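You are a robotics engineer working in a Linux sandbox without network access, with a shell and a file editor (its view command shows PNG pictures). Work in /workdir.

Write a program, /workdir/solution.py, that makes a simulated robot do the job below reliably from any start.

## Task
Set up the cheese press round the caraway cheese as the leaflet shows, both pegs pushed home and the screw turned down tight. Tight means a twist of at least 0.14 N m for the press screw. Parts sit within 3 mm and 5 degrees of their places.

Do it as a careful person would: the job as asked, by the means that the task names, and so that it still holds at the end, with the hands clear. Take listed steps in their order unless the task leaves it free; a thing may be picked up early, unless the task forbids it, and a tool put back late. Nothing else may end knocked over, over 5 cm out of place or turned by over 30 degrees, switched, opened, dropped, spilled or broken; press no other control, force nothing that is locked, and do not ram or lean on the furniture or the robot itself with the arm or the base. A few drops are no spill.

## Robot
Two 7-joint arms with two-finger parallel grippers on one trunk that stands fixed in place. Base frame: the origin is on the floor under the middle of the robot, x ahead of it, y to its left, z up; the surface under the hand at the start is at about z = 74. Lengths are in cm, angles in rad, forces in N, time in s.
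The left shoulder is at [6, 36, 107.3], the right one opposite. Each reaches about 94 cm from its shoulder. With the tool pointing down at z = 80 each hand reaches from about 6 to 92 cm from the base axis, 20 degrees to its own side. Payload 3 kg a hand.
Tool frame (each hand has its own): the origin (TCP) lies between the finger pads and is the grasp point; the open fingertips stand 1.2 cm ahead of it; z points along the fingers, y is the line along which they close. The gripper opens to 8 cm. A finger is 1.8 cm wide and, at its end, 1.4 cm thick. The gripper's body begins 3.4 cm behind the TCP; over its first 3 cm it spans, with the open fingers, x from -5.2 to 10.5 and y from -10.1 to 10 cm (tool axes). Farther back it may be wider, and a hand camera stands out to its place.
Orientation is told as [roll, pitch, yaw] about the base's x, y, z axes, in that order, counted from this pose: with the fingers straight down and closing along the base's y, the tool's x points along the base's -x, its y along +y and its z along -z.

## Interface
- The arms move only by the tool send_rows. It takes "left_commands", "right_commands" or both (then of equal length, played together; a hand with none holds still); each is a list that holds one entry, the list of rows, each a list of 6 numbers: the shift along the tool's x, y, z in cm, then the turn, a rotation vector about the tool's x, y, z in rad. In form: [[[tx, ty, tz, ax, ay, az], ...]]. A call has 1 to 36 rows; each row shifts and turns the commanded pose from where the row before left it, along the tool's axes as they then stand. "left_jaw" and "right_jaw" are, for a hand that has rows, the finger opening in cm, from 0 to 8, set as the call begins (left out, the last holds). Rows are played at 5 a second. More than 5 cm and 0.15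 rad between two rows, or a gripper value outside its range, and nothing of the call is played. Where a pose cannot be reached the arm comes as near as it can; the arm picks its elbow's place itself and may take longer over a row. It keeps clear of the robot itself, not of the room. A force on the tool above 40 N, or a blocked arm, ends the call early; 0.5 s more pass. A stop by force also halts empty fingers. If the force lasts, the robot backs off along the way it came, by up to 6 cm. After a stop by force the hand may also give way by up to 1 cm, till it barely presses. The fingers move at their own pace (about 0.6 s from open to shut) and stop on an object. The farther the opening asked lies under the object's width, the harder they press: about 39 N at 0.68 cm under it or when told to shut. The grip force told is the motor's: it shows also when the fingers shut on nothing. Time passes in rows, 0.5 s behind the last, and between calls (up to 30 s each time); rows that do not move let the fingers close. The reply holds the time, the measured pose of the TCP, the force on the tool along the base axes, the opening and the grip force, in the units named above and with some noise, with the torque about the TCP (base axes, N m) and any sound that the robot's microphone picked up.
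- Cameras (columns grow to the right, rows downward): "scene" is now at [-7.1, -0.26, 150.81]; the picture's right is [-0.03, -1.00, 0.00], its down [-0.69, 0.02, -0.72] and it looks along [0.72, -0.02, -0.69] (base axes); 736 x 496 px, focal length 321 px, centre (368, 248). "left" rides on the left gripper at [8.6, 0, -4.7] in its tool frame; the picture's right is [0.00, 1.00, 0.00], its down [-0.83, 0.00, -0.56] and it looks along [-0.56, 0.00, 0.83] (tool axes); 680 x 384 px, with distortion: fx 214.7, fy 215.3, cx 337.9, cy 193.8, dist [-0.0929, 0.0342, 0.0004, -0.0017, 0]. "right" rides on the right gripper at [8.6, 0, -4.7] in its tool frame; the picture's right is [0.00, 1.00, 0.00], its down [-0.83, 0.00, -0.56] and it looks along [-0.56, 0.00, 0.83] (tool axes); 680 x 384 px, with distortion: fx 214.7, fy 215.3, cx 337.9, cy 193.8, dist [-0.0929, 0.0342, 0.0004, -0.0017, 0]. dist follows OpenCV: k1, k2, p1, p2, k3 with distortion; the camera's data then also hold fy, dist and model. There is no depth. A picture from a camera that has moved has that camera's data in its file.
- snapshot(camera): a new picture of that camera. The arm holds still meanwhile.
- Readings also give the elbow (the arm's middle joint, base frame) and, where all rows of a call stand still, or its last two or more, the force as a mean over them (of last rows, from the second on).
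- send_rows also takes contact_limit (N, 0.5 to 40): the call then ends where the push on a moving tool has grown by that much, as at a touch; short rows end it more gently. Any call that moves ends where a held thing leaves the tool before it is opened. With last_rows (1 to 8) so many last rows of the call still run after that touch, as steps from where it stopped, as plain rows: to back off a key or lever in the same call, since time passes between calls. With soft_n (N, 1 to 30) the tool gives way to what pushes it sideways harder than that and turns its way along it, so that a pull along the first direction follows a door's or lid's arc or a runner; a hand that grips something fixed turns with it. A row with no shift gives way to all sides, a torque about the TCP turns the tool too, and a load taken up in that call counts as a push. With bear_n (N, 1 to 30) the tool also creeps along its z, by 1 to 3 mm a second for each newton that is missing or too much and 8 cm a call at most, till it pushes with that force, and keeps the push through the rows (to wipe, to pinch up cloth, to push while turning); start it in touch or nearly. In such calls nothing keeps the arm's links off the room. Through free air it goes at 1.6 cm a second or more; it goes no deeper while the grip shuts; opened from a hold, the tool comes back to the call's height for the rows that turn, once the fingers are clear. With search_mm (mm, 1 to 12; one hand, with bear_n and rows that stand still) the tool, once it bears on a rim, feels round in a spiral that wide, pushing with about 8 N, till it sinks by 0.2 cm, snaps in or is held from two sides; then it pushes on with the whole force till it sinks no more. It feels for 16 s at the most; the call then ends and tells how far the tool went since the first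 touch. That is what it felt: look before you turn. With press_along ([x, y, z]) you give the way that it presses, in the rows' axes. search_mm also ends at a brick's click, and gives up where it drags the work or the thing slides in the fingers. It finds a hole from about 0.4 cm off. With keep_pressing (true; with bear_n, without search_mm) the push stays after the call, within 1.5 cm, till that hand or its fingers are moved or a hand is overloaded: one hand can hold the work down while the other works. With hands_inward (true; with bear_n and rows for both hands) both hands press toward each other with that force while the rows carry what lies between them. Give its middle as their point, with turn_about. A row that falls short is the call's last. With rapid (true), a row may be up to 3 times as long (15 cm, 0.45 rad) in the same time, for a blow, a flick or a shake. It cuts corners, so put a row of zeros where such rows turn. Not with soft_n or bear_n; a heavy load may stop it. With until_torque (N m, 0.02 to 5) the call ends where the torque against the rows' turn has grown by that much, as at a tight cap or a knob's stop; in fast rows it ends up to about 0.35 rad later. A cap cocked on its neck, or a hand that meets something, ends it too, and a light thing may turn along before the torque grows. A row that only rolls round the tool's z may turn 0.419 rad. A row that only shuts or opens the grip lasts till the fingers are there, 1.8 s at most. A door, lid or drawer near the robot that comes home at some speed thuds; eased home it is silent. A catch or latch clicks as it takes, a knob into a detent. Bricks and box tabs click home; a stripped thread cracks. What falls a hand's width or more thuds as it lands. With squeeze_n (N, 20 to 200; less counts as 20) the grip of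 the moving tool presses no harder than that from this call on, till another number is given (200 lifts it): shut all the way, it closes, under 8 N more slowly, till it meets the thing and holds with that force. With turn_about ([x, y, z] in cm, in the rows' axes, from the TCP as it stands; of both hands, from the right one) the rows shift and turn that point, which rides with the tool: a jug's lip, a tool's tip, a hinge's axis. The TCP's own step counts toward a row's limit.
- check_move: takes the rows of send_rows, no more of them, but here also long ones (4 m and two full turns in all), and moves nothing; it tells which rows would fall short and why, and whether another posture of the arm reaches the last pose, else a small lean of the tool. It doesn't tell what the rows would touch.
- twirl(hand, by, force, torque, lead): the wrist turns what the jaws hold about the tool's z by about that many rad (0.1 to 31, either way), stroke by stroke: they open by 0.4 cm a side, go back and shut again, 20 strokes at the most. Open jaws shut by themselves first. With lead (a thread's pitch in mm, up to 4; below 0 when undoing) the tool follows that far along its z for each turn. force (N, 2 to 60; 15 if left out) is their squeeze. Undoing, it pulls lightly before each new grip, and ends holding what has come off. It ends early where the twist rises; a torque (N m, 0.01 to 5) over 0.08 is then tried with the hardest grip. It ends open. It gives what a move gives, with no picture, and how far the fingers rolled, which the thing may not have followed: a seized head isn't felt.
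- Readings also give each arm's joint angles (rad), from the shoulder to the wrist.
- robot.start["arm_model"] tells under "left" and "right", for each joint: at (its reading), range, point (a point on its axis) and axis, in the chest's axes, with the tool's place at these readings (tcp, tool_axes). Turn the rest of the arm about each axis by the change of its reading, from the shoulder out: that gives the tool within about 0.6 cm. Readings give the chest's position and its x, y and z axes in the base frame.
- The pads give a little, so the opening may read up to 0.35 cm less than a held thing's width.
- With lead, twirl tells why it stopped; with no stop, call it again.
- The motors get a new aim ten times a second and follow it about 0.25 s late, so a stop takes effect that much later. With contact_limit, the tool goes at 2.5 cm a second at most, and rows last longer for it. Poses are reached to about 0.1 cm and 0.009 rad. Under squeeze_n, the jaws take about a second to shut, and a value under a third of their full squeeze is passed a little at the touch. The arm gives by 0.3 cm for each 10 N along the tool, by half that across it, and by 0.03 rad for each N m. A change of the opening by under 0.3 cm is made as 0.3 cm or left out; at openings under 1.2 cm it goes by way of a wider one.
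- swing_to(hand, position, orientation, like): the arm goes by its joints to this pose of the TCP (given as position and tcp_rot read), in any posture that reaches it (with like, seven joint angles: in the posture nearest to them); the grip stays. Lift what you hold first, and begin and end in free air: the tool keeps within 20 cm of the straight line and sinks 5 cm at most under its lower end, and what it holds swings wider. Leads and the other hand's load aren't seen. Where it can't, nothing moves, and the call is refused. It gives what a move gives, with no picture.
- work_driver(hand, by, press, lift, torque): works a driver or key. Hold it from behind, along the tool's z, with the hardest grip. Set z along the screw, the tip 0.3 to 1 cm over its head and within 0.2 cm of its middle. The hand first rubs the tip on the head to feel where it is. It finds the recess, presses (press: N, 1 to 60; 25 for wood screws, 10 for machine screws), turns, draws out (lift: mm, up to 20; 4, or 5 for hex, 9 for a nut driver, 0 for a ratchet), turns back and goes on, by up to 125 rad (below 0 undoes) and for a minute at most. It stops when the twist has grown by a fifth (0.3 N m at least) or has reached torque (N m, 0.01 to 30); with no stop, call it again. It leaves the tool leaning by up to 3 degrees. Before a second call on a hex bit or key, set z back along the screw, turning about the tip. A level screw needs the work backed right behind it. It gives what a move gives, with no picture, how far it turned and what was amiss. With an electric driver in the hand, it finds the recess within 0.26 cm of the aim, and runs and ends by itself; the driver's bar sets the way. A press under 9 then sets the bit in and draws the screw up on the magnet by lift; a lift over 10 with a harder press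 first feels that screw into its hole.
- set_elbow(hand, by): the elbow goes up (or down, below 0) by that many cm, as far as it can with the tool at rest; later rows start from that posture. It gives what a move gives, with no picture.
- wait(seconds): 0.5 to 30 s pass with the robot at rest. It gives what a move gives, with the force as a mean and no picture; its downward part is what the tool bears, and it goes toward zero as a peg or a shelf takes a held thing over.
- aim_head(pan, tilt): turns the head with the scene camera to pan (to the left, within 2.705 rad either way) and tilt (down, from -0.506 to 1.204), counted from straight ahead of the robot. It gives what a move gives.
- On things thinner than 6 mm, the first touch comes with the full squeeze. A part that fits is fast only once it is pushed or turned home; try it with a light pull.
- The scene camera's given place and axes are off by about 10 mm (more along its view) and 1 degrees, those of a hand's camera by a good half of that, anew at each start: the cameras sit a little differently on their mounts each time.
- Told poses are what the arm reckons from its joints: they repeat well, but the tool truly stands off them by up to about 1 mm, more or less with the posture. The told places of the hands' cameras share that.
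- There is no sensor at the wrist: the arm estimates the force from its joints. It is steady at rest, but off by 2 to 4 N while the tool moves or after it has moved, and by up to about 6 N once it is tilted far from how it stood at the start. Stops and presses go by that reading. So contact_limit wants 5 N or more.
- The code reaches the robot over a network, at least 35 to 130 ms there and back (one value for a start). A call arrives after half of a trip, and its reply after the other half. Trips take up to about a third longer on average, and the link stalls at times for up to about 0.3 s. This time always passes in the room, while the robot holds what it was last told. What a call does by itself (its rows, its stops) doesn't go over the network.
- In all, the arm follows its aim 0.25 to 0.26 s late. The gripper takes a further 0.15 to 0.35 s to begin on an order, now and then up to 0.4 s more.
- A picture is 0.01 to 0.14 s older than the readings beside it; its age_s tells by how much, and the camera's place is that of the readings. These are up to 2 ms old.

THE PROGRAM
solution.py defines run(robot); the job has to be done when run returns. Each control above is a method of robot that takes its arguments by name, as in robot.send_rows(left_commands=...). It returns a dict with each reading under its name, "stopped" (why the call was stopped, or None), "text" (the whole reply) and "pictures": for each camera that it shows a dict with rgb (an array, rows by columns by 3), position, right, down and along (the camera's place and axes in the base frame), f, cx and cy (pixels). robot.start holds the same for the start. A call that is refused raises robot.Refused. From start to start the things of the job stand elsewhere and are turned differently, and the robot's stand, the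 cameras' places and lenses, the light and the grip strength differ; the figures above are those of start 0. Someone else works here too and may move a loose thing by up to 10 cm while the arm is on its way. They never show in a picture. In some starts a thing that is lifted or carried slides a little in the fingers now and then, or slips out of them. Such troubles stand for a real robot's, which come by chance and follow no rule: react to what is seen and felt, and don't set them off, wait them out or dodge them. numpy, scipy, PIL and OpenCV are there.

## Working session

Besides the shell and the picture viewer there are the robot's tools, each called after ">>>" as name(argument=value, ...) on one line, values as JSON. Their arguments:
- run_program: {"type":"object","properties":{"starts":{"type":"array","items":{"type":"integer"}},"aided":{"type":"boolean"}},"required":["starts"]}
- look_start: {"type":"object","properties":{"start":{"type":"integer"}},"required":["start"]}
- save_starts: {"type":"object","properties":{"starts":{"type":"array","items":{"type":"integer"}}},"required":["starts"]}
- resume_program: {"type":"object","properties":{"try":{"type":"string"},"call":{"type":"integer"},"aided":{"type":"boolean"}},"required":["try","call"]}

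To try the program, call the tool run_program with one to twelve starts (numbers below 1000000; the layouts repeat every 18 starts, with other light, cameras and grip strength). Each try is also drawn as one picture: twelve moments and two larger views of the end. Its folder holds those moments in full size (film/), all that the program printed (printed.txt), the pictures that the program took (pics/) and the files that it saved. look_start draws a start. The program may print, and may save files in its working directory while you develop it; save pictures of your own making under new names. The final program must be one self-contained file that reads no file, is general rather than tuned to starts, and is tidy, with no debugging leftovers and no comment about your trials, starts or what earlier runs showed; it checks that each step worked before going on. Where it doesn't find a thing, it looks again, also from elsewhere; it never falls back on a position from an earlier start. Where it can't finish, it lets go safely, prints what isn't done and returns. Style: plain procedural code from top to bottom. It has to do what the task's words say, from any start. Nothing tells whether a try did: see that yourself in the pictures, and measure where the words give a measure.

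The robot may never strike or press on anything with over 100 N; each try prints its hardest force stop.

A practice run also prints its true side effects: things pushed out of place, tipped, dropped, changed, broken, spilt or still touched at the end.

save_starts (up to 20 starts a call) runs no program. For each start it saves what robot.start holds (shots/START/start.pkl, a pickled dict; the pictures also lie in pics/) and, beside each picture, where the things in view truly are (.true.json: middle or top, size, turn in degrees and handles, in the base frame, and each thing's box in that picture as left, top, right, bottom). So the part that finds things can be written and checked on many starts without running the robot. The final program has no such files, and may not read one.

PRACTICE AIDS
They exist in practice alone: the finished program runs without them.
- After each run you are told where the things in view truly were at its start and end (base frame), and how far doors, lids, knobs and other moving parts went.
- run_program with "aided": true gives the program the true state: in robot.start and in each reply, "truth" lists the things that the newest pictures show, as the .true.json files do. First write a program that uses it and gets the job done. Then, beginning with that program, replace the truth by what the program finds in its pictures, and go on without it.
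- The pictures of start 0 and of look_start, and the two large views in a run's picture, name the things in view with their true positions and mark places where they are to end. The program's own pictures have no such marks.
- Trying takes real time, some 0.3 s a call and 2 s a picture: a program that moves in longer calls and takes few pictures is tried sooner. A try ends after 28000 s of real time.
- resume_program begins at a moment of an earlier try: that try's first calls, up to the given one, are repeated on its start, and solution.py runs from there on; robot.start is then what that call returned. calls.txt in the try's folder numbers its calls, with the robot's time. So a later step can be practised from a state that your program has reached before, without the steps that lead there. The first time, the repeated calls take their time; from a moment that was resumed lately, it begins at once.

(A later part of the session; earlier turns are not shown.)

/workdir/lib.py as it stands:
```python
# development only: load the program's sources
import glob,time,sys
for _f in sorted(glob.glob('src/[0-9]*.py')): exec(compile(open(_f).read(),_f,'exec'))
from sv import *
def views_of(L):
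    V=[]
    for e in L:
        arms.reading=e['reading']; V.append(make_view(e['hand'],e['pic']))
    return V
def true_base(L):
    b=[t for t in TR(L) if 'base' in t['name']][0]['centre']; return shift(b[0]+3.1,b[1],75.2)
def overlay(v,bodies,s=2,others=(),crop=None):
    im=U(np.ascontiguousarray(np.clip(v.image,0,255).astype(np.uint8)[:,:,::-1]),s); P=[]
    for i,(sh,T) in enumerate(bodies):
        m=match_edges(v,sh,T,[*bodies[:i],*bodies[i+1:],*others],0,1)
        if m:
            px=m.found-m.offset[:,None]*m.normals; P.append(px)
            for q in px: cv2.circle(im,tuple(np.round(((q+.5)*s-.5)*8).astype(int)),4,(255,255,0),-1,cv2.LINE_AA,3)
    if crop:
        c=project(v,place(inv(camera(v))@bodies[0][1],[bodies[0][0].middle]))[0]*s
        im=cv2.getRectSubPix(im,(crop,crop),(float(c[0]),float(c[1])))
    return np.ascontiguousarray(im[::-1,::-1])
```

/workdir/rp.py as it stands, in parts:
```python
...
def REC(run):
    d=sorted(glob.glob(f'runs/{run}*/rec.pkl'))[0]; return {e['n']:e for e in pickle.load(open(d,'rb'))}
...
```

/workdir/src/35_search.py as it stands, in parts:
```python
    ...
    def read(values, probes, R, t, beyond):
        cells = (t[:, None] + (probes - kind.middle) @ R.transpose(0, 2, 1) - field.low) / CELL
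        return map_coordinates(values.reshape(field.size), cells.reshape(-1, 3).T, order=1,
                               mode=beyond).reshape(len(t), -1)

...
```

View /workdir/v/a.png

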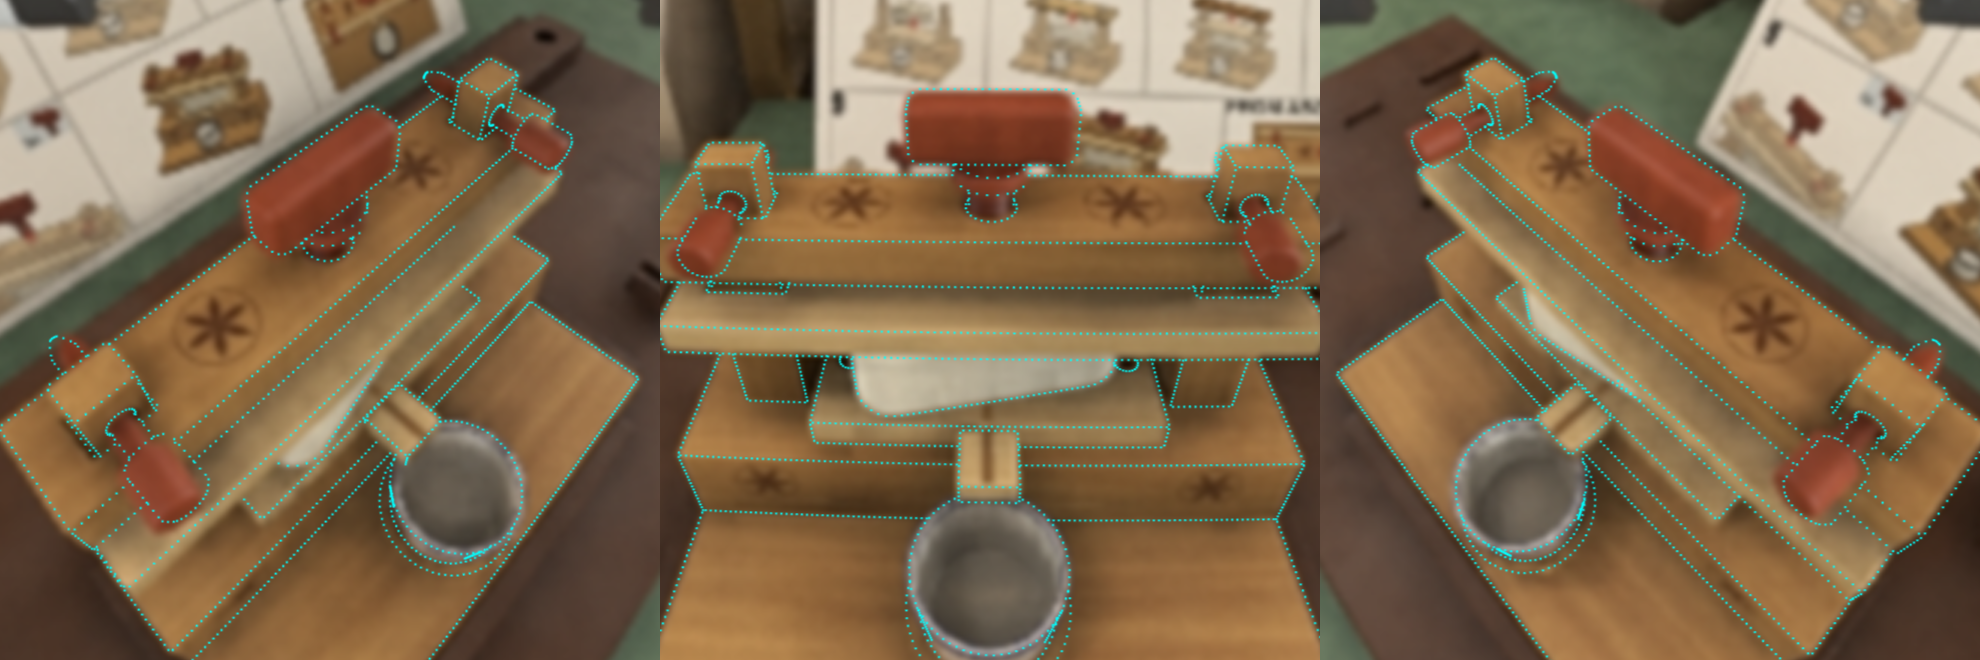

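```bash
cd /workdir && cat > /tmp/d.py <<'EOF'
exec(open('rp.py').read())
R=REC('015')
for n in list(range(222,227,3))+list(range(233,246)):
    r=R[n]['reply']; print(n,R[n]['control'][:4],r.get('time_s'),[(t['name'][6:9],t['centre'],t['yaw']) for t in r.get('truth') or [] if any(k in t['name'] for k in('peg','crossb','screw'))])
EOF
python /tmp/d.py
```

```text
222 snap None [('cro', [65.0, 1.0, 87.9], -90.0), ('peg', [64.7, 9.1, 89.2], -89.0), ('peg', [64.5, -6.9, 89.2], -90.0), ('scr', [73.0, -29.0, 77.8], 0.0)]
225 send 446.4 [('cro', [65.0, 1.0, 87.9], -90.0), ('peg', [64.7, 9.1, 89.2], -89.0), ('peg', [64.5, -6.9, 89.2], -90.0), ('scr', [73.0, -29.0, 77.8], 0.0)]
233 send 459.9 [('cro', [65.0, 1.0, 87.9], -90.0), ('peg', [64.7, 9.1, 89.2], -89.0), ('peg', [64.5, -6.9, 89.2], -90.0), ('scr', [72.9, -28.9, 95.4], 0.0)]
234 send 463.1 [('cro', [65.0, 1.0, 87.9], -90.0), ('peg', [64.7, 9.1, 89.2], -89.0), ('peg', [64.5, -6.9, 89.2], -90.0), ('scr', [65.1, 1.1, 95.2], 90.0)]
235 send 465.1 [('cro', [65.0, 1.0, 87.9], -90.0), ('peg', [64.7, 9.1, 89.2], -89.0), ('peg', [64.5, -6.9, 89.2], -90.0), ('scr', [65.0, 1.1, 92.0], 90.0)]
236 snap None [('cro', [65.0, 1.0, 87.9], -90.0), ('peg', [64.7, 9.1, 89.2], -89.0), ('peg', [64.5, -6.9, 89.2], -90.0), ('scr', [65.0, 1.1, 92.0], 90.0)]
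237 send 468.0 [('cro', [65.0, 1.1, 87.9], -90.0), ('peg', [64.5, 9.0, 89.2], -95.0), ('peg', [64.6, -6.9, 89.2], -94.0), ('scr', [65.0, 1.1, 90.0], 90.0)]
238 send 469.4 [('cro', [65.1, 1.1, 87.9], -90.0), ('peg', [64.5, 9.0, 89.2], -95.0), ('peg', [64.6, -6.9, 89.2], -94.0), ('scr', [65.1, 1.1, 90.0], 90.0)]
239 send 472.4 [('cro', [65.1, 1.1, 87.9], -90.0), ('peg', [64.5, 9.0, 89.2], -95.0), ('peg', [64.6, -6.9, 89.2], -94.0), ('scr', [65.1, 1.1, 90.0], 90.0)]
240 send 476.8 [('cro', [65.1, 1.1, 87.9], -90.0), ('peg', [64.5, 9.0, 89.2], -95.0), ('peg', [64.6, -6.9, 89.2], -94.0), ('scr', [65.1, 1.1, 90.0], 90.0)]
241 snap None [('cro', [65.1, 1.1, 87.9], -90.0), ('peg', [64.5, 9.0, 89.2], -95.0), ('peg', [64.6, -6.9, 89.2], -94.0), ('scr', [65.1, 1.1, 90.0], 90.0)]
242 send 478.9 [('cro', [65.1, 1.1, 87.9], -90.0), ('peg', [64.5, 9.0, 89.2], -95.0), ('peg', [64.6, -6.9, 89.2], -94.0), ('scr', [65.1, 1.1, 90.0], 90.0)]
243 snap None [('cro', [65.1, 1.1, 87.9], -90.0), ('peg', [64.5, 9.0, 89.2], -95.0), ('peg', [64.6, -6.9, 89.2], -94.0), ('scr', [65.1, 1.1, 90.0], 90.0)]
244 send 481.1 [('cro', [65.1, 1.1, 87.9], -90.0), ('peg', [64.5, 9.0, 89.2], -95.0), ('peg', [64.6, -6.9, 89.2], -94.0), ('scr', [65.1, 1.1, 90.0], 90.0)]
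245 snap None [('cro', [65.1, 1.1, 87.9], -90.0), ('peg', [64.5, 9.0, 89.2], -95.0), ('peg', [64.6, -6.9, 89.2], -94.0), ('scr', [65.1, 1.1, 90.0], 90.0)]
```

```bash
cd /workdir && ls && wc -l src/*.py && cat mk.sh && cat src/10_geom.py src/15_robot.py src/20_models.py
```

```text
__pycache__
ba.py
base_dev.py
cal12.npy
cal12_0.npy
dev_hooks.py
dims.json
dims0.json
dv.py
fitdims.py
lib.py
mk.sh
pics
rp.py
runs
shots
solution.py
src
start0
sv.py
t_base.py
t_cal.py
t_col.py
t_edge.py
t_field.py
t_lay.py
t_plan.py
t_search.py
tab.py
tri.py
up.py
v
  149 src/10_geom.py
   13 src/15_robot.py
   42 src/20_models.py
   79 src/25_parts.py
  132 src/30_vision.py
  141 src/35_search.py
  105 src/40_motion.py
   95 src/45_plan.py
  146 src/50_look.py
  114 src/60_handle.py
  139 src/70_job.py
   38 src/proto_motion.py
 1193 total
#!/bin/bash
cd /workdir; if [ "$1" = final ]; then cat src/[0-9]*.py > solution.py; else cat src/[0-9]*.py dev_hooks.py > solution.py; fi; python -m py_compile solution.py && wc -l solution.py
"""Sets up the cheese press: finds the parts with the hand cameras and fits them in the leaflet's order."""
from itertools import product
from types import SimpleNamespace as Record

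import cv2
import numpy as np
from scipy.ndimage import map_coordinates
from scipy.spatial import ConvexHull
from scipy.spatial.transform import Rotation

# ---------------------------------------------------------------- poses (4 x 4, cm)

X, Y, Z = np.eye(3)
norm = np.linalg.norm


def frame(t=(0, 0, 0), R=None):
    T = np.eye(4)
    T[:3, 3] = t
    if R is not None:
        T[:3, :3] = R
    return T


def shift(x=0.0, y=0.0, z=0.0):
    return frame((x, y, z))


def turn(axis, angle):
    return frame(R=Rotation.from_rotvec(np.asarray(axis, float) * angle).as_matrix())


def twist(d):
    return frame(d[:3], Rotation.from_rotvec(d[3:]).as_matrix())


def untwist(T):
    return np.r_[T[:3, 3], Rotation.from_matrix(T[:3, :3]).as_rotvec()]


def inv(T):
    return frame(-T[:3, :3].T @ T[:3, 3], T[:3, :3].T)


def place(T, points):
    return np.asarray(points, float) @ T[:3, :3].T + T[:3, 3]


def unit(v):
    return v / np.maximum(norm(v, axis=-1, keepdims=True), 1e-9)


def angle_between(a, b):
    return float(np.arccos(np.clip(unit(a) @ unit(b), -1, 1)))


def heading(v):
    return float(np.arctan2(v[1], v[0]))


def wrap(angle):
    return (angle + np.pi) % (2 * np.pi) - np.pi


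# ---------------------------------------------------------------- shapes


def box(x0, x1, y0, y1, z0, z1):
    return np.array([[x, y, z] for x in (x0, x1) for y in (y0, y1) for z in (z0, z1)], float)


def circle(radius, z, x=0.0, y=0.0, sides=24):
    a = np.arange(sides) * 2 * np.pi / sides
    return np.c_[x + radius * np.cos(a), y + radius * np.sin(a), np.full(sides, z)]


def oblong(half_x, half_y, z, x=0.0, y=0.0):
    return np.array([[x + a * half_x, y + b * half_y, z] for a, b in ((1, 1), (-1, 1), (-1, -1), (1, -1))])


def prism(outline, half_y):
    return np.array([[x, y, z] for x, z in outline for y in (-half_y, half_y)])


def lathe(profile, x=0.0, y=0.0):
    return np.vstack([circle(r, z, x, y) for r, z in profile])


def thinned(points, spacing):
    return points[np.unique(np.round(points / spacing), axis=0, return_index=True)[1]]


def make_shape(solids, rims=(), spacing=0.2):
    """A body of convex solids, with its edges sampled. Rims are further edges, each (loop, face normal)."""
    edges, planes = [], []
    for corners in solids:
        hull = ConvexHull(corners)
        planes.append(np.unique(hull.equations.round(5), axis=0))
        for i, neighbours in enumerate(hull.neighbors):
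            for k, j in enumerate(neighbours):
                n1, n2 = hull.equations[i, :3], hull.equations[j, :3]
                if j > i and n1 @ n2 < 0.9999:
                    edges.append((*corners[np.delete(hull.simplices[i], k)], n1, n2, n1 @ n2 < 0.6))
    for loop, normal in rims:
        edges += [(a, b, normal, normal, True) for a, b in zip(loop, np.roll(loop, 1, 0))]
    samples = []
    for a, b, n1, n2, sharp in edges:
        count = max(1, int(norm(b - a) / spacing))
        samples += [(a + (b - a) * (i + 0.5) / count, (b - a) / count, n1, n2, sharp) for i in range(count)]
    return shape_of(planes, np.vstack(solids), *map(np.array, zip(*samples)))


def shape_of(planes, corners, points, along, n1, n2, sharp):
    middle = (corners.min(0) + corners.max(0)) / 2
    return Record(planes=planes, corners=corners, points=points, along=along, n1=n1, n2=n2, sharp=sharp, middle=middle,
                  radius=norm(corners - middle, axis=1).max(), probes=thinned(np.vstack([corners, points]), 0.5))


def joined(bodies):
    """One shape of several bodies, each a (shape, pose)."""
    parts = [(place(T, s.corners), place(T, s.points), *(v @ T[:3, :3].T for v in (s.along, s.n1, s.n2)), s.sharp)
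             for s, T in bodies]
    return shape_of([p @ inv(T) for s, T in bodies for p in s.planes], *map(np.concatenate, zip(*parts)))


def distance(shape, points):
    """Signed distance of points, given in the shape's frame; too short rather than too long."""
    return np.min([(points @ p[:, :3].T + p[:, 3]).max(1) for p in shape.planes], axis=0)


def within(points, bodies, margin):
    """Which points lie inside one of the bodies, each a (shape, pose) grown by margin."""
    inside = np.zeros(len(points), bool)
    for shape, T in bodies:
        local = place(inv(T), points)
        near = np.flatnonzero(norm(local - shape.middle, axis=1) < shape.radius + margin)
        inside[near] |= distance(shape, local[near]) < margin
    return inside


def gap(moving, standing, enough=1.5):
    """Least distance between two groups of (shape, pose), told up to enough."""
    for shape, T in moving:
        for other, U in standing:
            there = inv(U) @ T
            if distance(other, place(there, [shape.middle]))[0] - shape.radius < enough:
                enough = min(enough, distance(other, place(there, shape.probes)).min(),
                             distance(shape, place(inv(there), other.probes)).min())
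    return enough


# ---------------------------------------------------------------- the robot

HANDS = ("left", "right")
DOWN = frame(R=np.diag([-1.0, 1.0, -1.0]))
SHOULDER = {"left": np.array([6, 36, 107.3]), "right": np.array([6, -36, 107.3])}
ARM_LENGTH, FLANGE, WRIST_OFFSET = 71.9, 21.0, 8.8
MID_SPIN, HALF_SPIN = {"left": -0.785, "right": 0.785}, 2.86
PARKED = {"left": shift(40, 38, 103) @ DOWN, "right": shift(40, -38, 103) @ DOWN}
MOUNT = shift(8.6, 0, -4.7) @ turn(Y, -0.596) @ turn(Z, np.pi / 2)

arms = Record(robot=None, reading=None, mount={}, balance={})


def rounded(radius, height, edge):
    return [(radius - edge, 0), (radius - 0.3 * edge, 0.3 * edge), (radius, edge), (radius, height - edge),
            (radius - 0.3 * edge, height - 0.3 * edge), (radius - edge, height)]


# Tool frame. A finger's pad lies in y = 0.
FINGER = make_shape([box(-0.95, 0.95, 0, 1.45, -1.0, 1.2),
                     np.vstack([oblong(1.0, 0.7, -0.8, 0, 0.8), oblong(1.2, 1.0, -2.6, 0, 1.7),
                                oblong(1.2, 1.3, -3.5, 0, 1.5)])])
PALM = make_shape([box(-2.1, 2.1, -10.2, 10.2, -10, -3.4), box(-5.3, -2, -1.9, 1.9, -9.3, -5.3),
                   prism([(7.6, -6.3), (9.8, -5.0), (11.2, -6.9), (8.9, -8.4)], 1.6),
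                   prism([(2, -10.5), (2, -9.3), (8, -6.8), (8.5, -7.8)], 0.7),
                   box(-5, 5, -5, 5, -24, -10)], spacing=0.5)

# Each part's frame has its origin at its lower end; the part goes into its seat along -z.
BASE = make_shape([box(-3.6, 3.58, -11, 11, 0, 5.19), box(-9.79, -3.6, -11, 11, 0, 1.56),
                   *[lathe([(0.35, 5.19), (0.35, 5.75), (0.15, 6.0)], 0, y) for y in (5.2, -5.2)]],
                  [(oblong(0.73, 0.96, 5.19, 0, y), Z) for y in (8, -8)]
                  + [(circle(r, 2.08, -6.73), Z) for r in (2.33, 2.77)])
CUP = make_shape([lathe([(2.13, 0), (2.51, 3.03)])])
DRAIN = make_shape([box(-2.89, 2.89, -6.2, 6.2, 0, 1.17), box(-4.98, -2.89, -0.99, 0.99, 0, 0.93)],
                   [(circle(0.46, 1.17, 0, y), Z) for y in (5.2, -5.2)])
POST = make_shape([box(-0.63, 0.63, -0.87, 0.87, 0, 2.5), box(-1.17, 1.17, -1.17, 1.17, 2.5, 9.1),
                   box(-0.63, 0.63, -0.87, 0.87, 9.1, 12.78)],
                  [(circle(0.43, s * 0.63, 0, 11.38)[:, [2, 0, 1]], s * X) for s in (1, -1)])
CHEESE = make_shape([np.vstack([lathe(rounded(1.3, 3.4, 0.52), s * x, y)
                                for s in (1, -1) for x, y in ((1.55, 3.4), (0.165, -3.4))])])
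LID = make_shape([box(-2.89, 2.89, -10.4, 10.4, 0, 1.17)], [(oblong(1.34, 1.34, 1.17, 0, y), Z) for y in (8, -8)])
BAR = make_shape([box(-1.79, 1.79, -10.4, 10.4, 0, 1.77)],
                 [(oblong(0.74, 0.98, 1.77, 0, y), Z) for y in (8, -8)] + [(circle(0.81, 1.77), Z)])
PEG = make_shape([lathe([(0.17, 0), (0.37, 0.5), (0.37, 4.42)]), lathe([(0.695, 4.42), (0.695, 5.85), (0.55, 6)])])
SCREW = make_shape([lathe([(0.45, 0), (0.7, 0.3), (0.7, 2.6)]), lathe([(1.17, 2.6), (1.17, 3.2)]),
                    np.vstack([box(-2.45, 2.45, -0.46, 0.46, 3.44, 4.96), box(-2.21, 2.21, -0.7, 0.7, 3.44, 4.96),
                               box(-2.21, 2.21, -0.46, 0.46, 3.2, 5.2)])])

# The work board with its rack, and the table, in the frame of the base that is held on it.
BOARD = make_shape([box(-15, 13, -35, 35, -1.2, 0), box(6, 10, -32.5, -14, 0, 2.6),
                    box(-10.8, 4.6, -12, 12, 0, 0.7)], spacing=0.5)
TABLE = make_shape([box(-45, 30, -60, 60, -9, -1.2)], spacing=50)
LEAFLET = make_shape([np.vstack([oblong(10, 21, 0, 10), oblong(3.3, 21, 26.5, 16.7)])], spacing=0.5)
```

```bash
cd /workdir && cat src/25_parts.py src/30_vision.py
```

```text
# Colours as they look when the base's wood is balanced to BASE_COLOUR. The last group is the background.
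WOOD, WHITE, RED = range(3)
BASE_COLOUR = np.array([180, 132, 80])
PALETTE = [[(175, 130, 82), (124, 86, 47), (212, 175, 124), (205, 190, 135), (84, 60, 32)],
           [(215, 200, 175), (235, 232, 225), (114, 108, 107), (95, 87, 77)],
           [(138, 81, 66), (135, 66, 46), (90, 40, 28)],
           [(70, 48, 35), (89, 69, 59), (105, 88, 82), (120, 135, 110), (70, 84, 62), (28, 22, 18)]]

SAME = np.eye(4)
HALF_TURN = [SAME, turn(Z, np.pi)]
ALL_ROUND = [turn(Z, a) for a in np.arange(24) * np.pi / 12]
ON_SIDE, UPSIDE_DOWN = turn(X, np.pi / 2), turn(X, np.pi)
SKEWS = [(SAME, 0)] + [(turn(axis, a), 1.0) for axis in (X, Z) for a in (-0.2, 0.2)]
PLAYS = (1.6, 1.1, 0.7)
PAD_SPOTS = [(x, z) for x in (0, -0.5, 0.5) for z in (0, 0.45, 0.75)] + [(0, 0.95)]


def about(z, axis, angle):
    return shift(z=z) @ turn(axis, angle) @ shift(z=-z)


def fingers_at(T, width):
    return [(FINGER, T @ turn(Z, side) @ shift(y=width / 2)) for side in (0, np.pi)]


def hand_at(T, width):
    return [(PALM, T), *fingers_at(T, width)]


def make_grips(shape, sites, most_lean):
    """Tool poses in a part's frame. A site is a point, the axis along which the fingers close, the width and a cost."""
    grips = []
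    for point, closing, width, cost in sites:
        outline = np.vstack([place(T, body.corners) for body, T in hand_at(SAME, width + PLAYS[-1])])
        for lean, side, (x, z) in product(np.radians(range(-most_lean, most_lean + 1, 10)), HALF_TURN, PAD_SPOTS):
            T = frame(point, np.c_[np.cross(Z, closing), closing, -Z]) @ turn(Y, lean) @ side @ shift(-x, 0, -z)
            if gap(fingers_at(T, width), [(shape, SAME)]) > -0.15 and gap([(PALM, T)], [(shape, SAME)]) > 0.4:
                grips.append(Record(pose=T, width=width, outline=outline, cost=cost + 0.8 * x ** 2 + z ** 3))
    return grips


def make_kind(shape, colour, sites=(), steady=(SAME,), unsteady=(), turns=(SAME,), likes=(), sway=1.0, patch=None):
    """What there is to know about a sort of part.

    steady, unsteady: the ways it can lie. turns: turns that leave it the same.
    likes: turns after which it looks much the same. patch: the piece of it that has the colour."""
    patch, rests = patch or shape, [*steady, *unsteady]
    points = np.random.default_rng(0).uniform(patch.corners.min(0) - 1, patch.corners.max(0) + 1, (20000, 3))
    depth = distance(patch, points)
    halo = points[(depth > 0.4) & (depth < 0.9)][:160]
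    outward = unit(np.array([distance(patch, halo + 0.01 * e) - distance(patch, halo) for e in (X, Y, Z)]).T)
    return Record(shape=shape, colour=colour, steady=steady, rests=rests, turns=turns, likes=likes, sway=sway,
                  skews=SKEWS if shape.radius < 4.2 else SKEWS[:1],
                  grips=make_grips(shape, sites, 170 if unsteady else 40),
                  spread=np.array([1, 1, 1, 0.3 * sway + 0.0005, 0.3 * sway + 0.0005, 0.3]),
                  core=points[depth < -0.1][:80], halo=halo, outward=outward, middle=patch.middle)


KINDS = {
    "base": make_kind(BASE, WOOD, sway=0),
    "leaflet": make_kind(LEAFLET, WHITE, sway=0, patch=make_shape([box(0.2, 1.4, -21, 21, 0, 0.8)])),
    "cup": make_kind(CUP, WHITE, [((0, 0, 2.5), Y, 5.0, 0)], [SAME, turn(X, 1.45)], [SAME, UPSIDE_DOWN], ALL_ROUND,
                     [about(1.5, axis, a) for axis in (X, Y) for a in (-0.6, 0.6, np.pi)]),
    "drain board": make_kind(DRAIN, WOOD, [((0, y, 1.0), X, 5.78, 0) for y in (-2.5, 2.5)], likes=[turn(Z, np.pi)]),
    "post": make_kind(POST, WOOD, [((0, 0, 11.2), Y, 1.74, 0), ((0, 0, 11.2), X, 1.26, 0.3),
                                   ((0, 0, 7.8), Y, 2.34, 0), ((0, 0, 7.8), X, 2.34, 0)],
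                      [ON_SIDE, turn(Y, np.pi / 2)], [SAME], HALF_TURN,
                      [about(5.8, X, np.pi)] + [turn(Z, a * np.pi / 4) for a in (1, 2, 3)]),
    "cheese": make_kind(CHEESE, WHITE, [((0, y, 2.4), X, 4.8 + 0.4 * y, 0.1 * (y - 0.5) ** 2) for y in (0.5, -0.3, -1)]),
    "pressing board": make_kind(LID, WOOD, [((0, 0, 1.0), X, 5.78, 0)], turns=HALF_TURN),
    "crossbar": make_kind(BAR, WOOD, [((0, 0, 1.2), X, 3.58, 0)], turns=HALF_TURN),
    "peg": make_kind(PEG, RED, [((0, 0, 5.3), Y, 1.39, 0)], [turn(X, 1.5)], [ON_SIDE], ALL_ROUND, [about(3, X, np.pi)]),
    "screw": make_kind(SCREW, RED, [((0, 0, 4.3), Y, 1.4, 0), ((0, 0, 4.2), X, 5.0, 0.3),
                                    ((0, 0, 1.4), X, 1.4, 0.5), ((0, 0, 2.2), X, 2.35, 1.0)],
                       [turn(X, 1.8)], [SAME, UPSIDE_DOWN], HALF_TURN),
}

CELL = 0.45


# ---------------------------------------------------------------- pictures and edges


def make_view(hand, picture):
    image = cv2.GaussianBlur(picture["rgb"].astype(np.float32), (0, 0), 0.7)
    return Record(hand=hand, tool=tool(hand), fingers=fingers_at(tool(hand), opening(hand)), image=image,
                  focal=np.array([picture["f"], picture["fy"]]), centre=np.array([picture["cx"], picture["cy"]]),
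                  dist=picture["dist"], colours=None)


def camera(view):
    return view.tool @ arms.mount[view.hand]


def project(view, points):
    """Pixels of points given in the camera's own frame."""
    x, y = np.clip(points[:, :2] / np.maximum(points[:, 2:], 1e-3), -4, 4).T
    k1, k2, p1, p2, k3 = view.dist
    r2 = x * x + y * y
    gain = 1 + r2 * (k1 + r2 * (k2 + r2 * k3))
    return view.centre + view.focal * np.c_[x * gain + 2 * p1 * x * y + p2 * (r2 + 2 * x * x),
                                            y * gain + p1 * (r2 + 2 * y * y) + 2 * p2 * x * y]


def in_picture(view, pixels):
    return np.all((pixels > 3) & (pixels < np.array(view.image.shape[1::-1]) - 4), axis=1)


def hidden(eye, points, bodies, slack):
    """Which points lie behind or inside one of the bodies, each a (shape, pose) shrunk by slack."""
    covered = np.zeros(len(points), bool)
    for shape, T in bodies:
        local = place(inv(T), points)
        rays = place(inv(T), eye) - local
        nearest = np.clip(((shape.middle - local) * rays).sum(1) / (rays * rays).sum(1), 0, 1)
        near = np.flatnonzero(norm(local + nearest[:, None] * rays - shape.middle, axis=1) < shape.radius - slack)
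        for planes in shape.planes if len(near) else ():
            depth = local[near] @ planes[:, :3].T + planes[:, 3] + slack
            rate = rays[near] @ planes[:, :3].T + 1e-9
            enter = np.where(rate < 0, -depth / rate, 0).max(1, initial=0)
            leave = np.where(rate > 0, -depth / rate, 1).min(1, initial=1)
            covered[near] |= enter < leave
    return covered


def in_sight(view, points, bodies):
    """Which points are in the picture with neither the fingers nor one of the bodies before them."""
    T = camera(view)
    local = place(inv(T), points)
    seen = in_picture(view, project(view, local)) & (local[:, 2] > 2)
    seen[seen] = ~(hidden(T[:3, 3], points[seen], bodies, 0.04) | hidden(T[:3, 3], points[seen], view.fingers, -0.15))
    return seen


def sample(image, pixels):
    pixels = pixels.astype(np.float32)
    return cv2.remap(image, pixels[..., 0], pixels[..., 1], cv2.INTER_LINEAR, borderMode=cv2.BORDER_REPLICATE)


def match_edges(view, shape, T, others, sweep, reach):
    """Pair the visible edge samples with edges in the picture: shifted by up to sweep pixels as a whole,
    and then by up to reach pixels each."""
    to_camera = inv(camera(view)) @ T
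    sight = unit(inv(to_camera)[:3, 3] - shape.points)
    f1, f2 = (shape.n1 * sight).sum(1), (shape.n2 * sight).sum(1)
    index = np.flatnonzero(np.where(shape.sharp, np.maximum(f1, f2) > 0.3, f1 * f2 < 0))
    index = index[in_sight(view, place(T, shape.points[index]), [(shape, T), *others])]
    if len(index) < 5:
        return None
    points = shape.points[index]
    pixels = project(view, place(to_camera, points))
    along = project(view, place(to_camera, points + shape.along[index])) - pixels
    length = np.minimum(norm(along, axis=1), 4)
    along = unit(along)
    normals = along[:, ::-1] * [1, -1]

    offsets = np.arange(-sweep - reach - 1.5, sweep + reach + 1.6, 0.5)
    line = pixels[:, None] + offsets[:, None] * normals[:, None]
    profile = sum(sample(view.image, line + k * along[:, None]) for k in (-1, 0, 1)) / 3
    slope = norm(profile[:, 2:] - profile[:, :-2], axis=2)
    rows, offsets = np.arange(len(points)), offsets[1:-1]

    shifts = np.mgrid[-sweep:sweep + 1, -sweep:sweep + 1].reshape(2, -1).T
    shifts = shifts[norm(shifts, axis=1) <= sweep]
    votes = np.sqrt(slope)[rows, np.round(2 * (shifts @ normals.T - offsets[0])).astype(int)] @ length
    expected = normals @ shifts[np.argmax(votes * (1 - 0.1 * norm(shifts, axis=1) / (sweep + 1)))]

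    away = (offsets[1:-1] - expected[:, None]) / reach
    peak = (slope[:, 1:-1] >= slope[:, :-2]) & (slope[:, 1:-1] >= slope[:, 2:]) & (np.abs(away) <= 1)
    merit = peak * np.sqrt(slope[:, 1:-1]) * np.exp(-0.8 * away ** 2)
    best = merit.argmax(1) + 1
    before, top, after = slope[rows, best - 1], slope[rows, best], slope[rows, best + 1]
    offset = offsets[best] + 0.25 * np.clip((before - after) / np.minimum(before - 2 * top + after, -1e-6), -2, 2)
    return Record(view=view, points=points, normals=normals, found=pixels + offset[:, None] * normals, offset=offset,
                  length=length, strength=np.clip((top - 3) / 12, 0, 1) * (merit.max(1) > 0),
                  blur=np.maximum(1, 14 / place(to_camera, points)[:, 2]))


def fit_pose(shape, T, views, others, spread, stages, mount_spread=0.0, centre=None):
    """The pose near T that suits the edges in the views. With a mount_spread the cameras' mounts are fitted too.

    The spread tells how far the pose may be off along and about the axes of centre, a frame that rides on the shape."""
    centre = frame(shape.middle) if centre is None else centre
    prior = [T @ centre, MOUNT, MOUNT] if mount_spread else [T @ centre]
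    stiffness = np.r_[np.asarray(spread, float), np.tile(mount_spread * np.repeat([1, 0.02], 3), len(prior) - 1)] ** -2.0
    for sweep, reach in stages:
        matches = [m for m in (match_edges(v, shape, T, others, sweep, reach) for v in views) if m]
        for scale in (sweep + reach, reach, reach / 2, reach / 3):
            now = [T @ centre, *(arms.mount[hand] for hand in HANDS)]
            H = np.diag(stiffness)
            g = stiffness * np.concatenate([untwist(inv(a) @ b) for a, b in zip(prior, now)])
            for m in matches:
                to_camera = inv(camera(m.view)) @ T
                local = place(to_camera, m.points)
                pixels = project(m.view, local)
                misfit = ((pixels - m.found) * m.normals).sum(1)
                rate = np.array([((project(m.view, local + 1e-3 * e) - pixels) * m.normals).sum(1)
                                 for e in (X, Y, Z)]).T / 1e-3
                own = rate @ (to_camera @ centre)[:3, :3]
                J = np.hstack([own, np.cross(place(inv(centre), m.points), own)]
                              + [np.c_[-rate, np.cross(rate, local)] * (hand == m.view.hand)
                                 for hand in HANDS[:len(prior) - 1]])
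                weight = 0.05 * m.strength * m.length / (1 + (misfit / scale) ** 2)
                H += J.T @ (J * weight[:, None])
                g += J.T @ (weight * misfit)
            step = -np.linalg.solve(H, g).reshape(-1, 6)
            T = T @ centre @ twist(step[0]) @ inv(centre)
            for hand, d in zip(HANDS, step[1:]):
                arms.mount[hand] = arms.mount[hand] @ twist(d)
    return T
```

```bash
cd /workdir && cat src/35_search.py src/40_motion.py src/45_plan.py
```

```text
# ---------------------------------------------------------------- colours and the search for parts


def tones(rgb):
    return np.log(np.asarray(rgb, np.float32) + 8) @ np.array([[20, 0, 0.8], [-20, -20, 0.8], [0, 20, 0.8]], np.float32)


def colours(view):
    """For each pixel, how surely it is wood, white or red, and whether it is clear of the fingers."""
    if view.colours is None:
        pixels = tones(view.image * arms.balance[view.hand])
        apart = np.dstack([np.min([((pixels - t) ** 2).sum(2) for t in tones(group)], axis=0) for group in PALETTE])
        share = np.exp(apart.min(2, keepdims=True) - apart)
        view.colours = np.dstack([share[..., :3] / share.sum(2, keepdims=True), np.ones_like(share[..., 0])])
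        for shape, T in view.fingers:
            outline = cv2.convexHull(project(view, place(inv(camera(view)) @ T, shape.corners)).astype(np.int32))
            cv2.fillConvexPoly(view.colours, outline, (0, 0, 0, 0))
    return view.colours


def colour_field(views, low, high):
    """For each cell of the space between low and high, the share of the views that see each colour there."""
    cells = np.mgrid[tuple(slice(a, b, CELL) for a, b in zip(low, high))].astype(np.float32)
    points = cells.reshape(3, -1).T
    total = np.zeros((len(points), 4), np.float32)
    for view in views:
        local = place(inv(camera(view)), points)
        pixels = project(view, local)
        seen = np.flatnonzero(in_picture(view, pixels) & (local[:, 2] > 2))
        u, v = (pixels[seen] + 0.5).astype(int).T
        total[seen] += colours(view)[v, u] * (30 / norm(local[seen], axis=1, keepdims=True)) ** 4
    share = total[:, :3] / (total[:, 3:] + 0.03)
    return Record(low=np.array(low), points=points, share=share, size=cells.shape[1:])


def guesses(kind, field, others, count):
    """Poses at which the kind's shape fills a patch of its colour, found by random search and hill climbing."""
    share = field.share[:, kind.colour] ** 2
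    unclaimed, seeds = share.copy(), np.flatnonzero(share > 0.1)
    unclaimed[seeds[within(field.points[seeds], [body for body in others if body[0] is not BOARD], 0.3)]] = 0
    chance = unclaimed[seeds] ** 2 * within(field.points[seeds] - 1.8 * Z, others, 0)
    if not chance.any():
        return []
    random = np.random.default_rng(1)

    def read(values, probes, R, t, beyond):
        cells = (t[:, None] + (probes - kind.middle) @ R.transpose(0, 2, 1) - field.low) / CELL
        return map_coordinates(values.reshape(field.size), cells.reshape(-1, 3).T, order=1,
                               mode=beyond).reshape(len(t), -1)

    def score(R, t):
        sideways = (1 - (R[:, 2] @ kind.outward.T) ** 2) ** 2
        return (read(unclaimed, kind.core, R, t, "constant").mean(1)
                - 0.7 * np.average(read(share, kind.halo, R, t, "nearest"), 1, sideways))

    def shaken(R, spread):
        return Rotation.from_rotvec(random.normal(size=(len(R), 3)) * spread).as_matrix() @ R

    rests = np.array([rest[:3, :3] for rest in kind.rests])
    R = shaken(rests[random.integers(len(rests), size=10000)], [0, 0, 9])
    core = (kind.core - kind.middle) @ R.transpose(0, 2, 1)
    low_points = core[np.arange(len(R)), (core[..., 2] + 1.5 * random.normal(size=core.shape[:2])).argmin(1)]
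    t = field.points[random.choice(seeds, len(R), p=chance / chance.sum())] - low_points
    order = np.argsort(-score(R, t))
    best = order[np.sort(np.unique(np.round(t[order] / 1.5), axis=0, return_index=True)[1])][:150]
    R, t = R[best], t[best]
    value = score(R, t)
    for stride in np.geomspace(0.9, 0.1, 120):
        new_R = shaken(R, stride / kind.shape.radius * np.array([kind.sway, kind.sway, 1.5]))
        new_t = t + stride * random.normal(size=t.shape) * 0.6
        new_value = score(new_R, new_t)
        better = new_value > value
        R[better], t[better], value[better] = new_R[better], new_t[better], new_value[better]
    found = []
    for i in np.argsort(-value):
        T = frame(t[i], R[i]) @ frame(-kind.middle)
        crowded = sum(norm(place(U, kind.middle) - t[i]) < 4 for U in found) >= 3
        if value[i] > 0.4 * value.max() and not crowded and all(apart(kind, T, U) > 1.2 for U in found):
            found.append(T)
    return found[:count]


def apart(kind, T, U):
    """How far the corners of a part lie apart at two poses, at most."""
    corners = kind.shape.corners
    return min(norm(place(T @ S, corners) - place(U, corners), axis=1).max() for S in kind.turns)


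def evidence(kind, T, views, others):
    """How many pixels of a part's edges the views should show, the share that they do show, and how its colour suits."""
    agreed = seen = coloured = 0.0
    core = place(T, kind.core)
    for view in views:
        match = match_edges(view, kind.shape, T, others, 0, 2.5)
        inside = core[in_sight(view, core, others)]
        if match and len(inside):
            u, v = (project(view, place(inv(camera(view)), inside)) + 0.5).astype(int).T
            seen += match.length.sum()
            agreed += match.length @ (match.strength * np.exp(-0.5 * (match.offset / match.blur) ** 2))
            coloured += match.length.sum() * colours(view)[v, u, kind.colour].mean()
    return Record(seen=seen, edges=agreed / max(seen, 1), colour=coloured / max(seen, 1))


def support(kind, T, views, others):
    """How well the views bear out a part at this pose, from 0 to 1."""
    found = evidence(kind, T, views, others)
    return found.edges * found.colour


def nearest_views(views, point, count=6):
    return sorted(views, key=lambda view: norm(camera(view)[:3, 3] - point))[:count]


def tried(kind, T, views, others):
    near = nearest_views(views, place(T, kind.middle))
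    T = fit_pose(kind.shape, T, near, others, kind.spread, [(6, 3), (2, 3), (0, 2)])
    return Record(pose=T, support=support(kind, T, near, others))


def best_of(results):
    return max(results, key=lambda result: result.support, default=Record(pose=None, support=0.0))


def polished(kind, T, views, others):
    """Fit from this pose, and from those that are easily taken for it, till nothing better turns up."""
    best, before = tried(kind, T, views, others), -1
    while best.support > before + 0.03:
        before = best.support
        starts = [best.pose @ like for like in kind.likes] + [shift(z=z) @ best.pose for z in (-1.3, -0.6, 0.6)]
        best = best_of([best] + [tried(kind, T, views, others) for T in starts])
    return best


def search(kind, field, views, others):
    """The best supported pose of a part of this kind."""
    found = [tried(kind, T, views, others) for T in guesses(kind, field, others, 7)]
    found.sort(key=lambda result: -result.support)
    return best_of([polished(kind, result.pose, views, others) for result in found[:3]
                    if result.support > 0.6 * found[0].support])


# ---------------------------------------------------------------- arms


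class Mishap(Exception):
    """Something went otherwise than planned."""


def call(control, **arguments):
    reply = getattr(arms.robot, control)(**arguments)
    if "left_position" in reply:
        arms.reading = reply
    return reply


def tool(hand):
    rotation = Rotation.from_euler("xyz", arms.reading[hand + "_tcp_rot"]).as_matrix()
    return frame(arms.reading[hand + "_position"], rotation) @ DOWN


def opening(hand):
    return arms.reading[hand + "_width"]


def wrist_axes(hand, position, pointing):
    """The two directions across the tool: in the arm's plane, and out of it."""
    outward = unit(np.cross(pointing, np.cross(Z, position - FLANGE * pointing - SHOULDER[hand])))
    return outward, np.cross(pointing, outward)


def posed(hand, position, pointing, spin):
    """The tool pose whose wrist stands turned by spin from the arm's plane."""
    outward, across = wrist_axes(hand, position, pointing)
    x = np.sin(spin) * across - np.cos(spin) * outward
    return frame(position, np.c_[x, np.cross(pointing, x), pointing])


def spin_of(hand, T):
    outward, across = wrist_axes(hand, T[..., :3, 3], T[..., :3, 2])
    spin = np.arctan2((T[..., :3, 0] * across).sum(-1), -(T[..., :3, 0] * outward).sum(-1))
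    return MID_SPIN[hand] + wrap(spin - MID_SPIN[hand])


def stretch_left(hand, T):
    position, pointing = T[..., :3, 3], T[..., :3, 2]
    wrist = position - FLANGE * pointing - WRIST_OFFSET * wrist_axes(hand, position, pointing)[0]
    return ARM_LENGTH - norm(wrist - SHOULDER[hand], axis=-1)


def reach_margin(hand, T):
    """Room to the arm's limits, for one pose or many: cm of stretch, or tenths of a radian of wrist spin."""
    return np.minimum(stretch_left(hand, T), 10 * (HALF_SPIN - abs(spin_of(hand, T) - MID_SPIN[hand])))


def within_reach(hand, T):
    while stretch_left(hand, T) < 1.0:
        T = frame(0.5 * unit(SHOULDER[hand] - T[:3, 3])) @ T
    return T


def path(hand, a, b, step):
    """Poses from a (left out) to b, turning the way that the wrist allows."""
    spins = spin_of(hand, a), spin_of(hand, b)

    def at(t):
        blend = a + t * (b - a)
        return posed(hand, blend[:3, 3], unit(blend[:3, 2]), spins[0] + t * (spins[1] - spins[0]))

    swing = max(norm(untwist(inv(at(t)) @ at(t + 0.1))[3:]) for t in np.arange(10) / 10)
    count = max(1, int(np.ceil(max(norm(b[:3, 3] - a[:3, 3]) / step, 10 * swing / 0.13))))
    return [at((i + 1) / count) for i in range(count)]


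def rows_through(poses):
    return [untwist(inv(a) @ b).tolist() for a, b in zip(poses, poses[1:])]


def send(hand, rows, jaw=None, **options):
    if jaw is not None:
        options[hand + "_jaw"] = float(np.clip(jaw, 0, 8))
    for first in range(0, len(rows), 36):
        reply = call("send_rows", **{hand + "_commands": [rows[first:first + 36]]}, **options)
        if reply["stopped"]:
            break
    return reply


def move(hand, *goals, step=3.0, **options):
    """Go in straight lines through the goals. True if nothing stopped the hand."""
    poses = [tool(hand)]
    for goal in goals:
        poses += path(hand, poses[-1], goal, step)
    return not send(hand, rows_through(poses), **options)["stopped"]


def go(hand, *goals, **options):
    if not move(hand, *goals, **options):
        raise Mishap(f"the {hand} hand was stopped: {arms.reading['stopped']}")
    if norm(tool(hand)[:3, 3] - goals[-1][:3, 3]) > 0.7:
        raise Mishap(f"the {hand} hand fell short")


def set_jaws(hand, width, **options):
    send(hand, [[0.0] * 6] * 2, width, **options)


# ---------------------------------------------------------------- choosing grips

STAND_OFF, LIFT = 6.0, 4 * Z
world = Record(bench=None, base=None, things=[], fitted=[])


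def body(thing):
    return thing.kind.shape, thing.pose


def bodies(but=None):
    known = [body(thing) for thing in world.things if thing is not but and thing.pose is not None]
    return [(BOARD, world.bench), (TABLE, world.bench), *known]


def make_stop(thing, grips, pose, way_out, skews=((SAME, 0),)):
    """A pose at which the part is to be taken or left, with the cost of each hand, grip and variant there.

    A variant is a turn that leaves the part the same, with a skew of the hand that the closing fingers put right."""
    variants = list(product(thing.kind.turns, skews))
    held = np.array([grip.pose for grip in grips])[:, None]
    tools = pose @ np.array([S for S, _ in variants]) @ held @ np.array([skew for _, (skew, _) in variants])
    lowest = (tools[..., 2, :3] @ np.array([grip.outline.T for grip in grips])).min(2) + tools[..., 2, 3]
    tilt = np.arccos(np.clip(-tools[..., 2, 2], -1, 1))
    passed = (tools, tools @ shift(z=-STAND_OFF), frame(way_out) @ tools)
    reach = np.array([np.min([reach_margin(hand, T) for T in passed], axis=0) for hand in HANDS])
    possible = (reach > 0.5) & (tilt < 1.4) & (lowest > place(world.bench, -1.1 * Z)[2])
    cost = tilt ** 2 + 1 / np.maximum(reach, 0.5) + [extra for _, (_, extra) in variants]
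    return Record(way_out=way_out, tools=tools, checked=np.zeros(tilt.shape, bool), cost=np.where(possible, cost, np.inf))


def room_for(thing, T, width, way_out):
    """How near the hand comes to other things on its ways to and from T."""
    room, standing = 1.0, bodies(thing)
    for U in [T @ shift(z=-back) for back in (0, 2, 4, STAND_OFF)] + [frame(way_out * k) @ T for k in (0.4, 1)]:
        if room > 0.1:
            room = min(gap(fingers_at(U, width), standing, room), gap([(PALM, U)], standing) - 0.3)
    return room


def best_carry(thing, grips, own_cost, start, end):
    """The cheapest way to take the part at one stop and leave it at another."""
    while True:
        total = own_cost + start.cost.min(2) + end.cost.min(2)
        h, g = np.unravel_index(total.argmin(), total.shape)
        chosen = [(stop, stop.cost[h, g].argmin()) for stop in (start, end)]
        unchecked = [(stop, v) for stop, v in chosen if not stop.checked[g, v]]
        if np.isinf(total[h, g]) or not unchecked:
            take, leave = (stop.tools[g, v] for stop, v in chosen)
            return Record(cost=total[h, g], hand=HANDS[h], grip=grips[g], take=inv(thing.pose) @ take,
                          goal=leave @ inv(grips[g].pose), way_out=end.way_out)
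        for stop, v in unchecked:
            room = room_for(thing, stop.tools[g, v], grips[g].width + PLAYS[-1], stop.way_out)
            stop.cost[:, g, v] += 0.1 / room if room > 0.1 else np.inf
            stop.checked[g, v] = True


def rest_stops(thing, grips):
    """The ways to lay the part on a free spot of the table, before the work board."""
    spots = [place(world.bench, (-24, y, -1.2)) for y in (-8, 4, -20, 16)]
    spot = max(spots, key=lambda p: min(14, *(norm(T[:2, 3] - p[:2]) for _, T in bodies(thing))))
    stops = []
    for rest, yaw in product(thing.kind.steady, np.arange(12) * np.pi / 6):
        T = turn(Z, yaw) @ rest @ frame(-thing.kind.middle)
        stops.append(make_stop(thing, grips, frame(spot - Z * place(T, thing.kind.shape.corners)[:, 2].min()) @ T, 2 * Z))
    return stops


def blindness(grip):
    """The cost of a poor view of the part's lower end, which has to be aimed."""
    eye = grip.pose @ MOUNT
    if angle_between(-eye[:3, 3], eye[:3, 2]) > 0.68:
        return 2.0
    return min(2.0, 0.08 / max(np.sin(angle_between(eye[:3, 3], Z)) ** 2, 0.01))


def plan_carry(thing, way_up, goal, way_out):
    """The first carry on the cheapest way to the goal: straight there, or by way of one or two rests on the table."""
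    grips = thing.kind.grips
    plain = np.array([grip.cost + sum(np.exp(-norm(grip.pose - T)) for T in thing.failed) for grip in grips])
    aimed = plain + [blindness(grip) for grip in grips]
    start, end = make_stop(thing, grips, thing.pose, way_up, thing.kind.skews), make_stop(thing, grips, goal, way_out)
    routes = [[best_carry(thing, grips, aimed, start, end)]]
    if routes[0][0].cost > 3:
        legs = [(rest, best_carry(thing, grips, plain, start, rest), best_carry(thing, grips, aimed, rest, end))
                for rest in rest_stops(thing, grips)]
        routes += [[first, last] for _, first, last in legs]
        if all(np.isinf(carry.cost + route[0].cost) for route in routes for carry in route[-1:]):
            routes += [[first, best_carry(thing, grips, plain, a, b), last] for (a, first, _), (b, _, last)
                       in product(legs, legs) if np.isfinite(first.cost + last.cost)]
    route = min(routes, key=lambda route: sum(carry.cost + 0.5 for carry in route))
    route[0].final, route[0].route = len(route) == 1, route
    return route[0] if all(np.isfinite(carry.cost) for carry in route) else None
```

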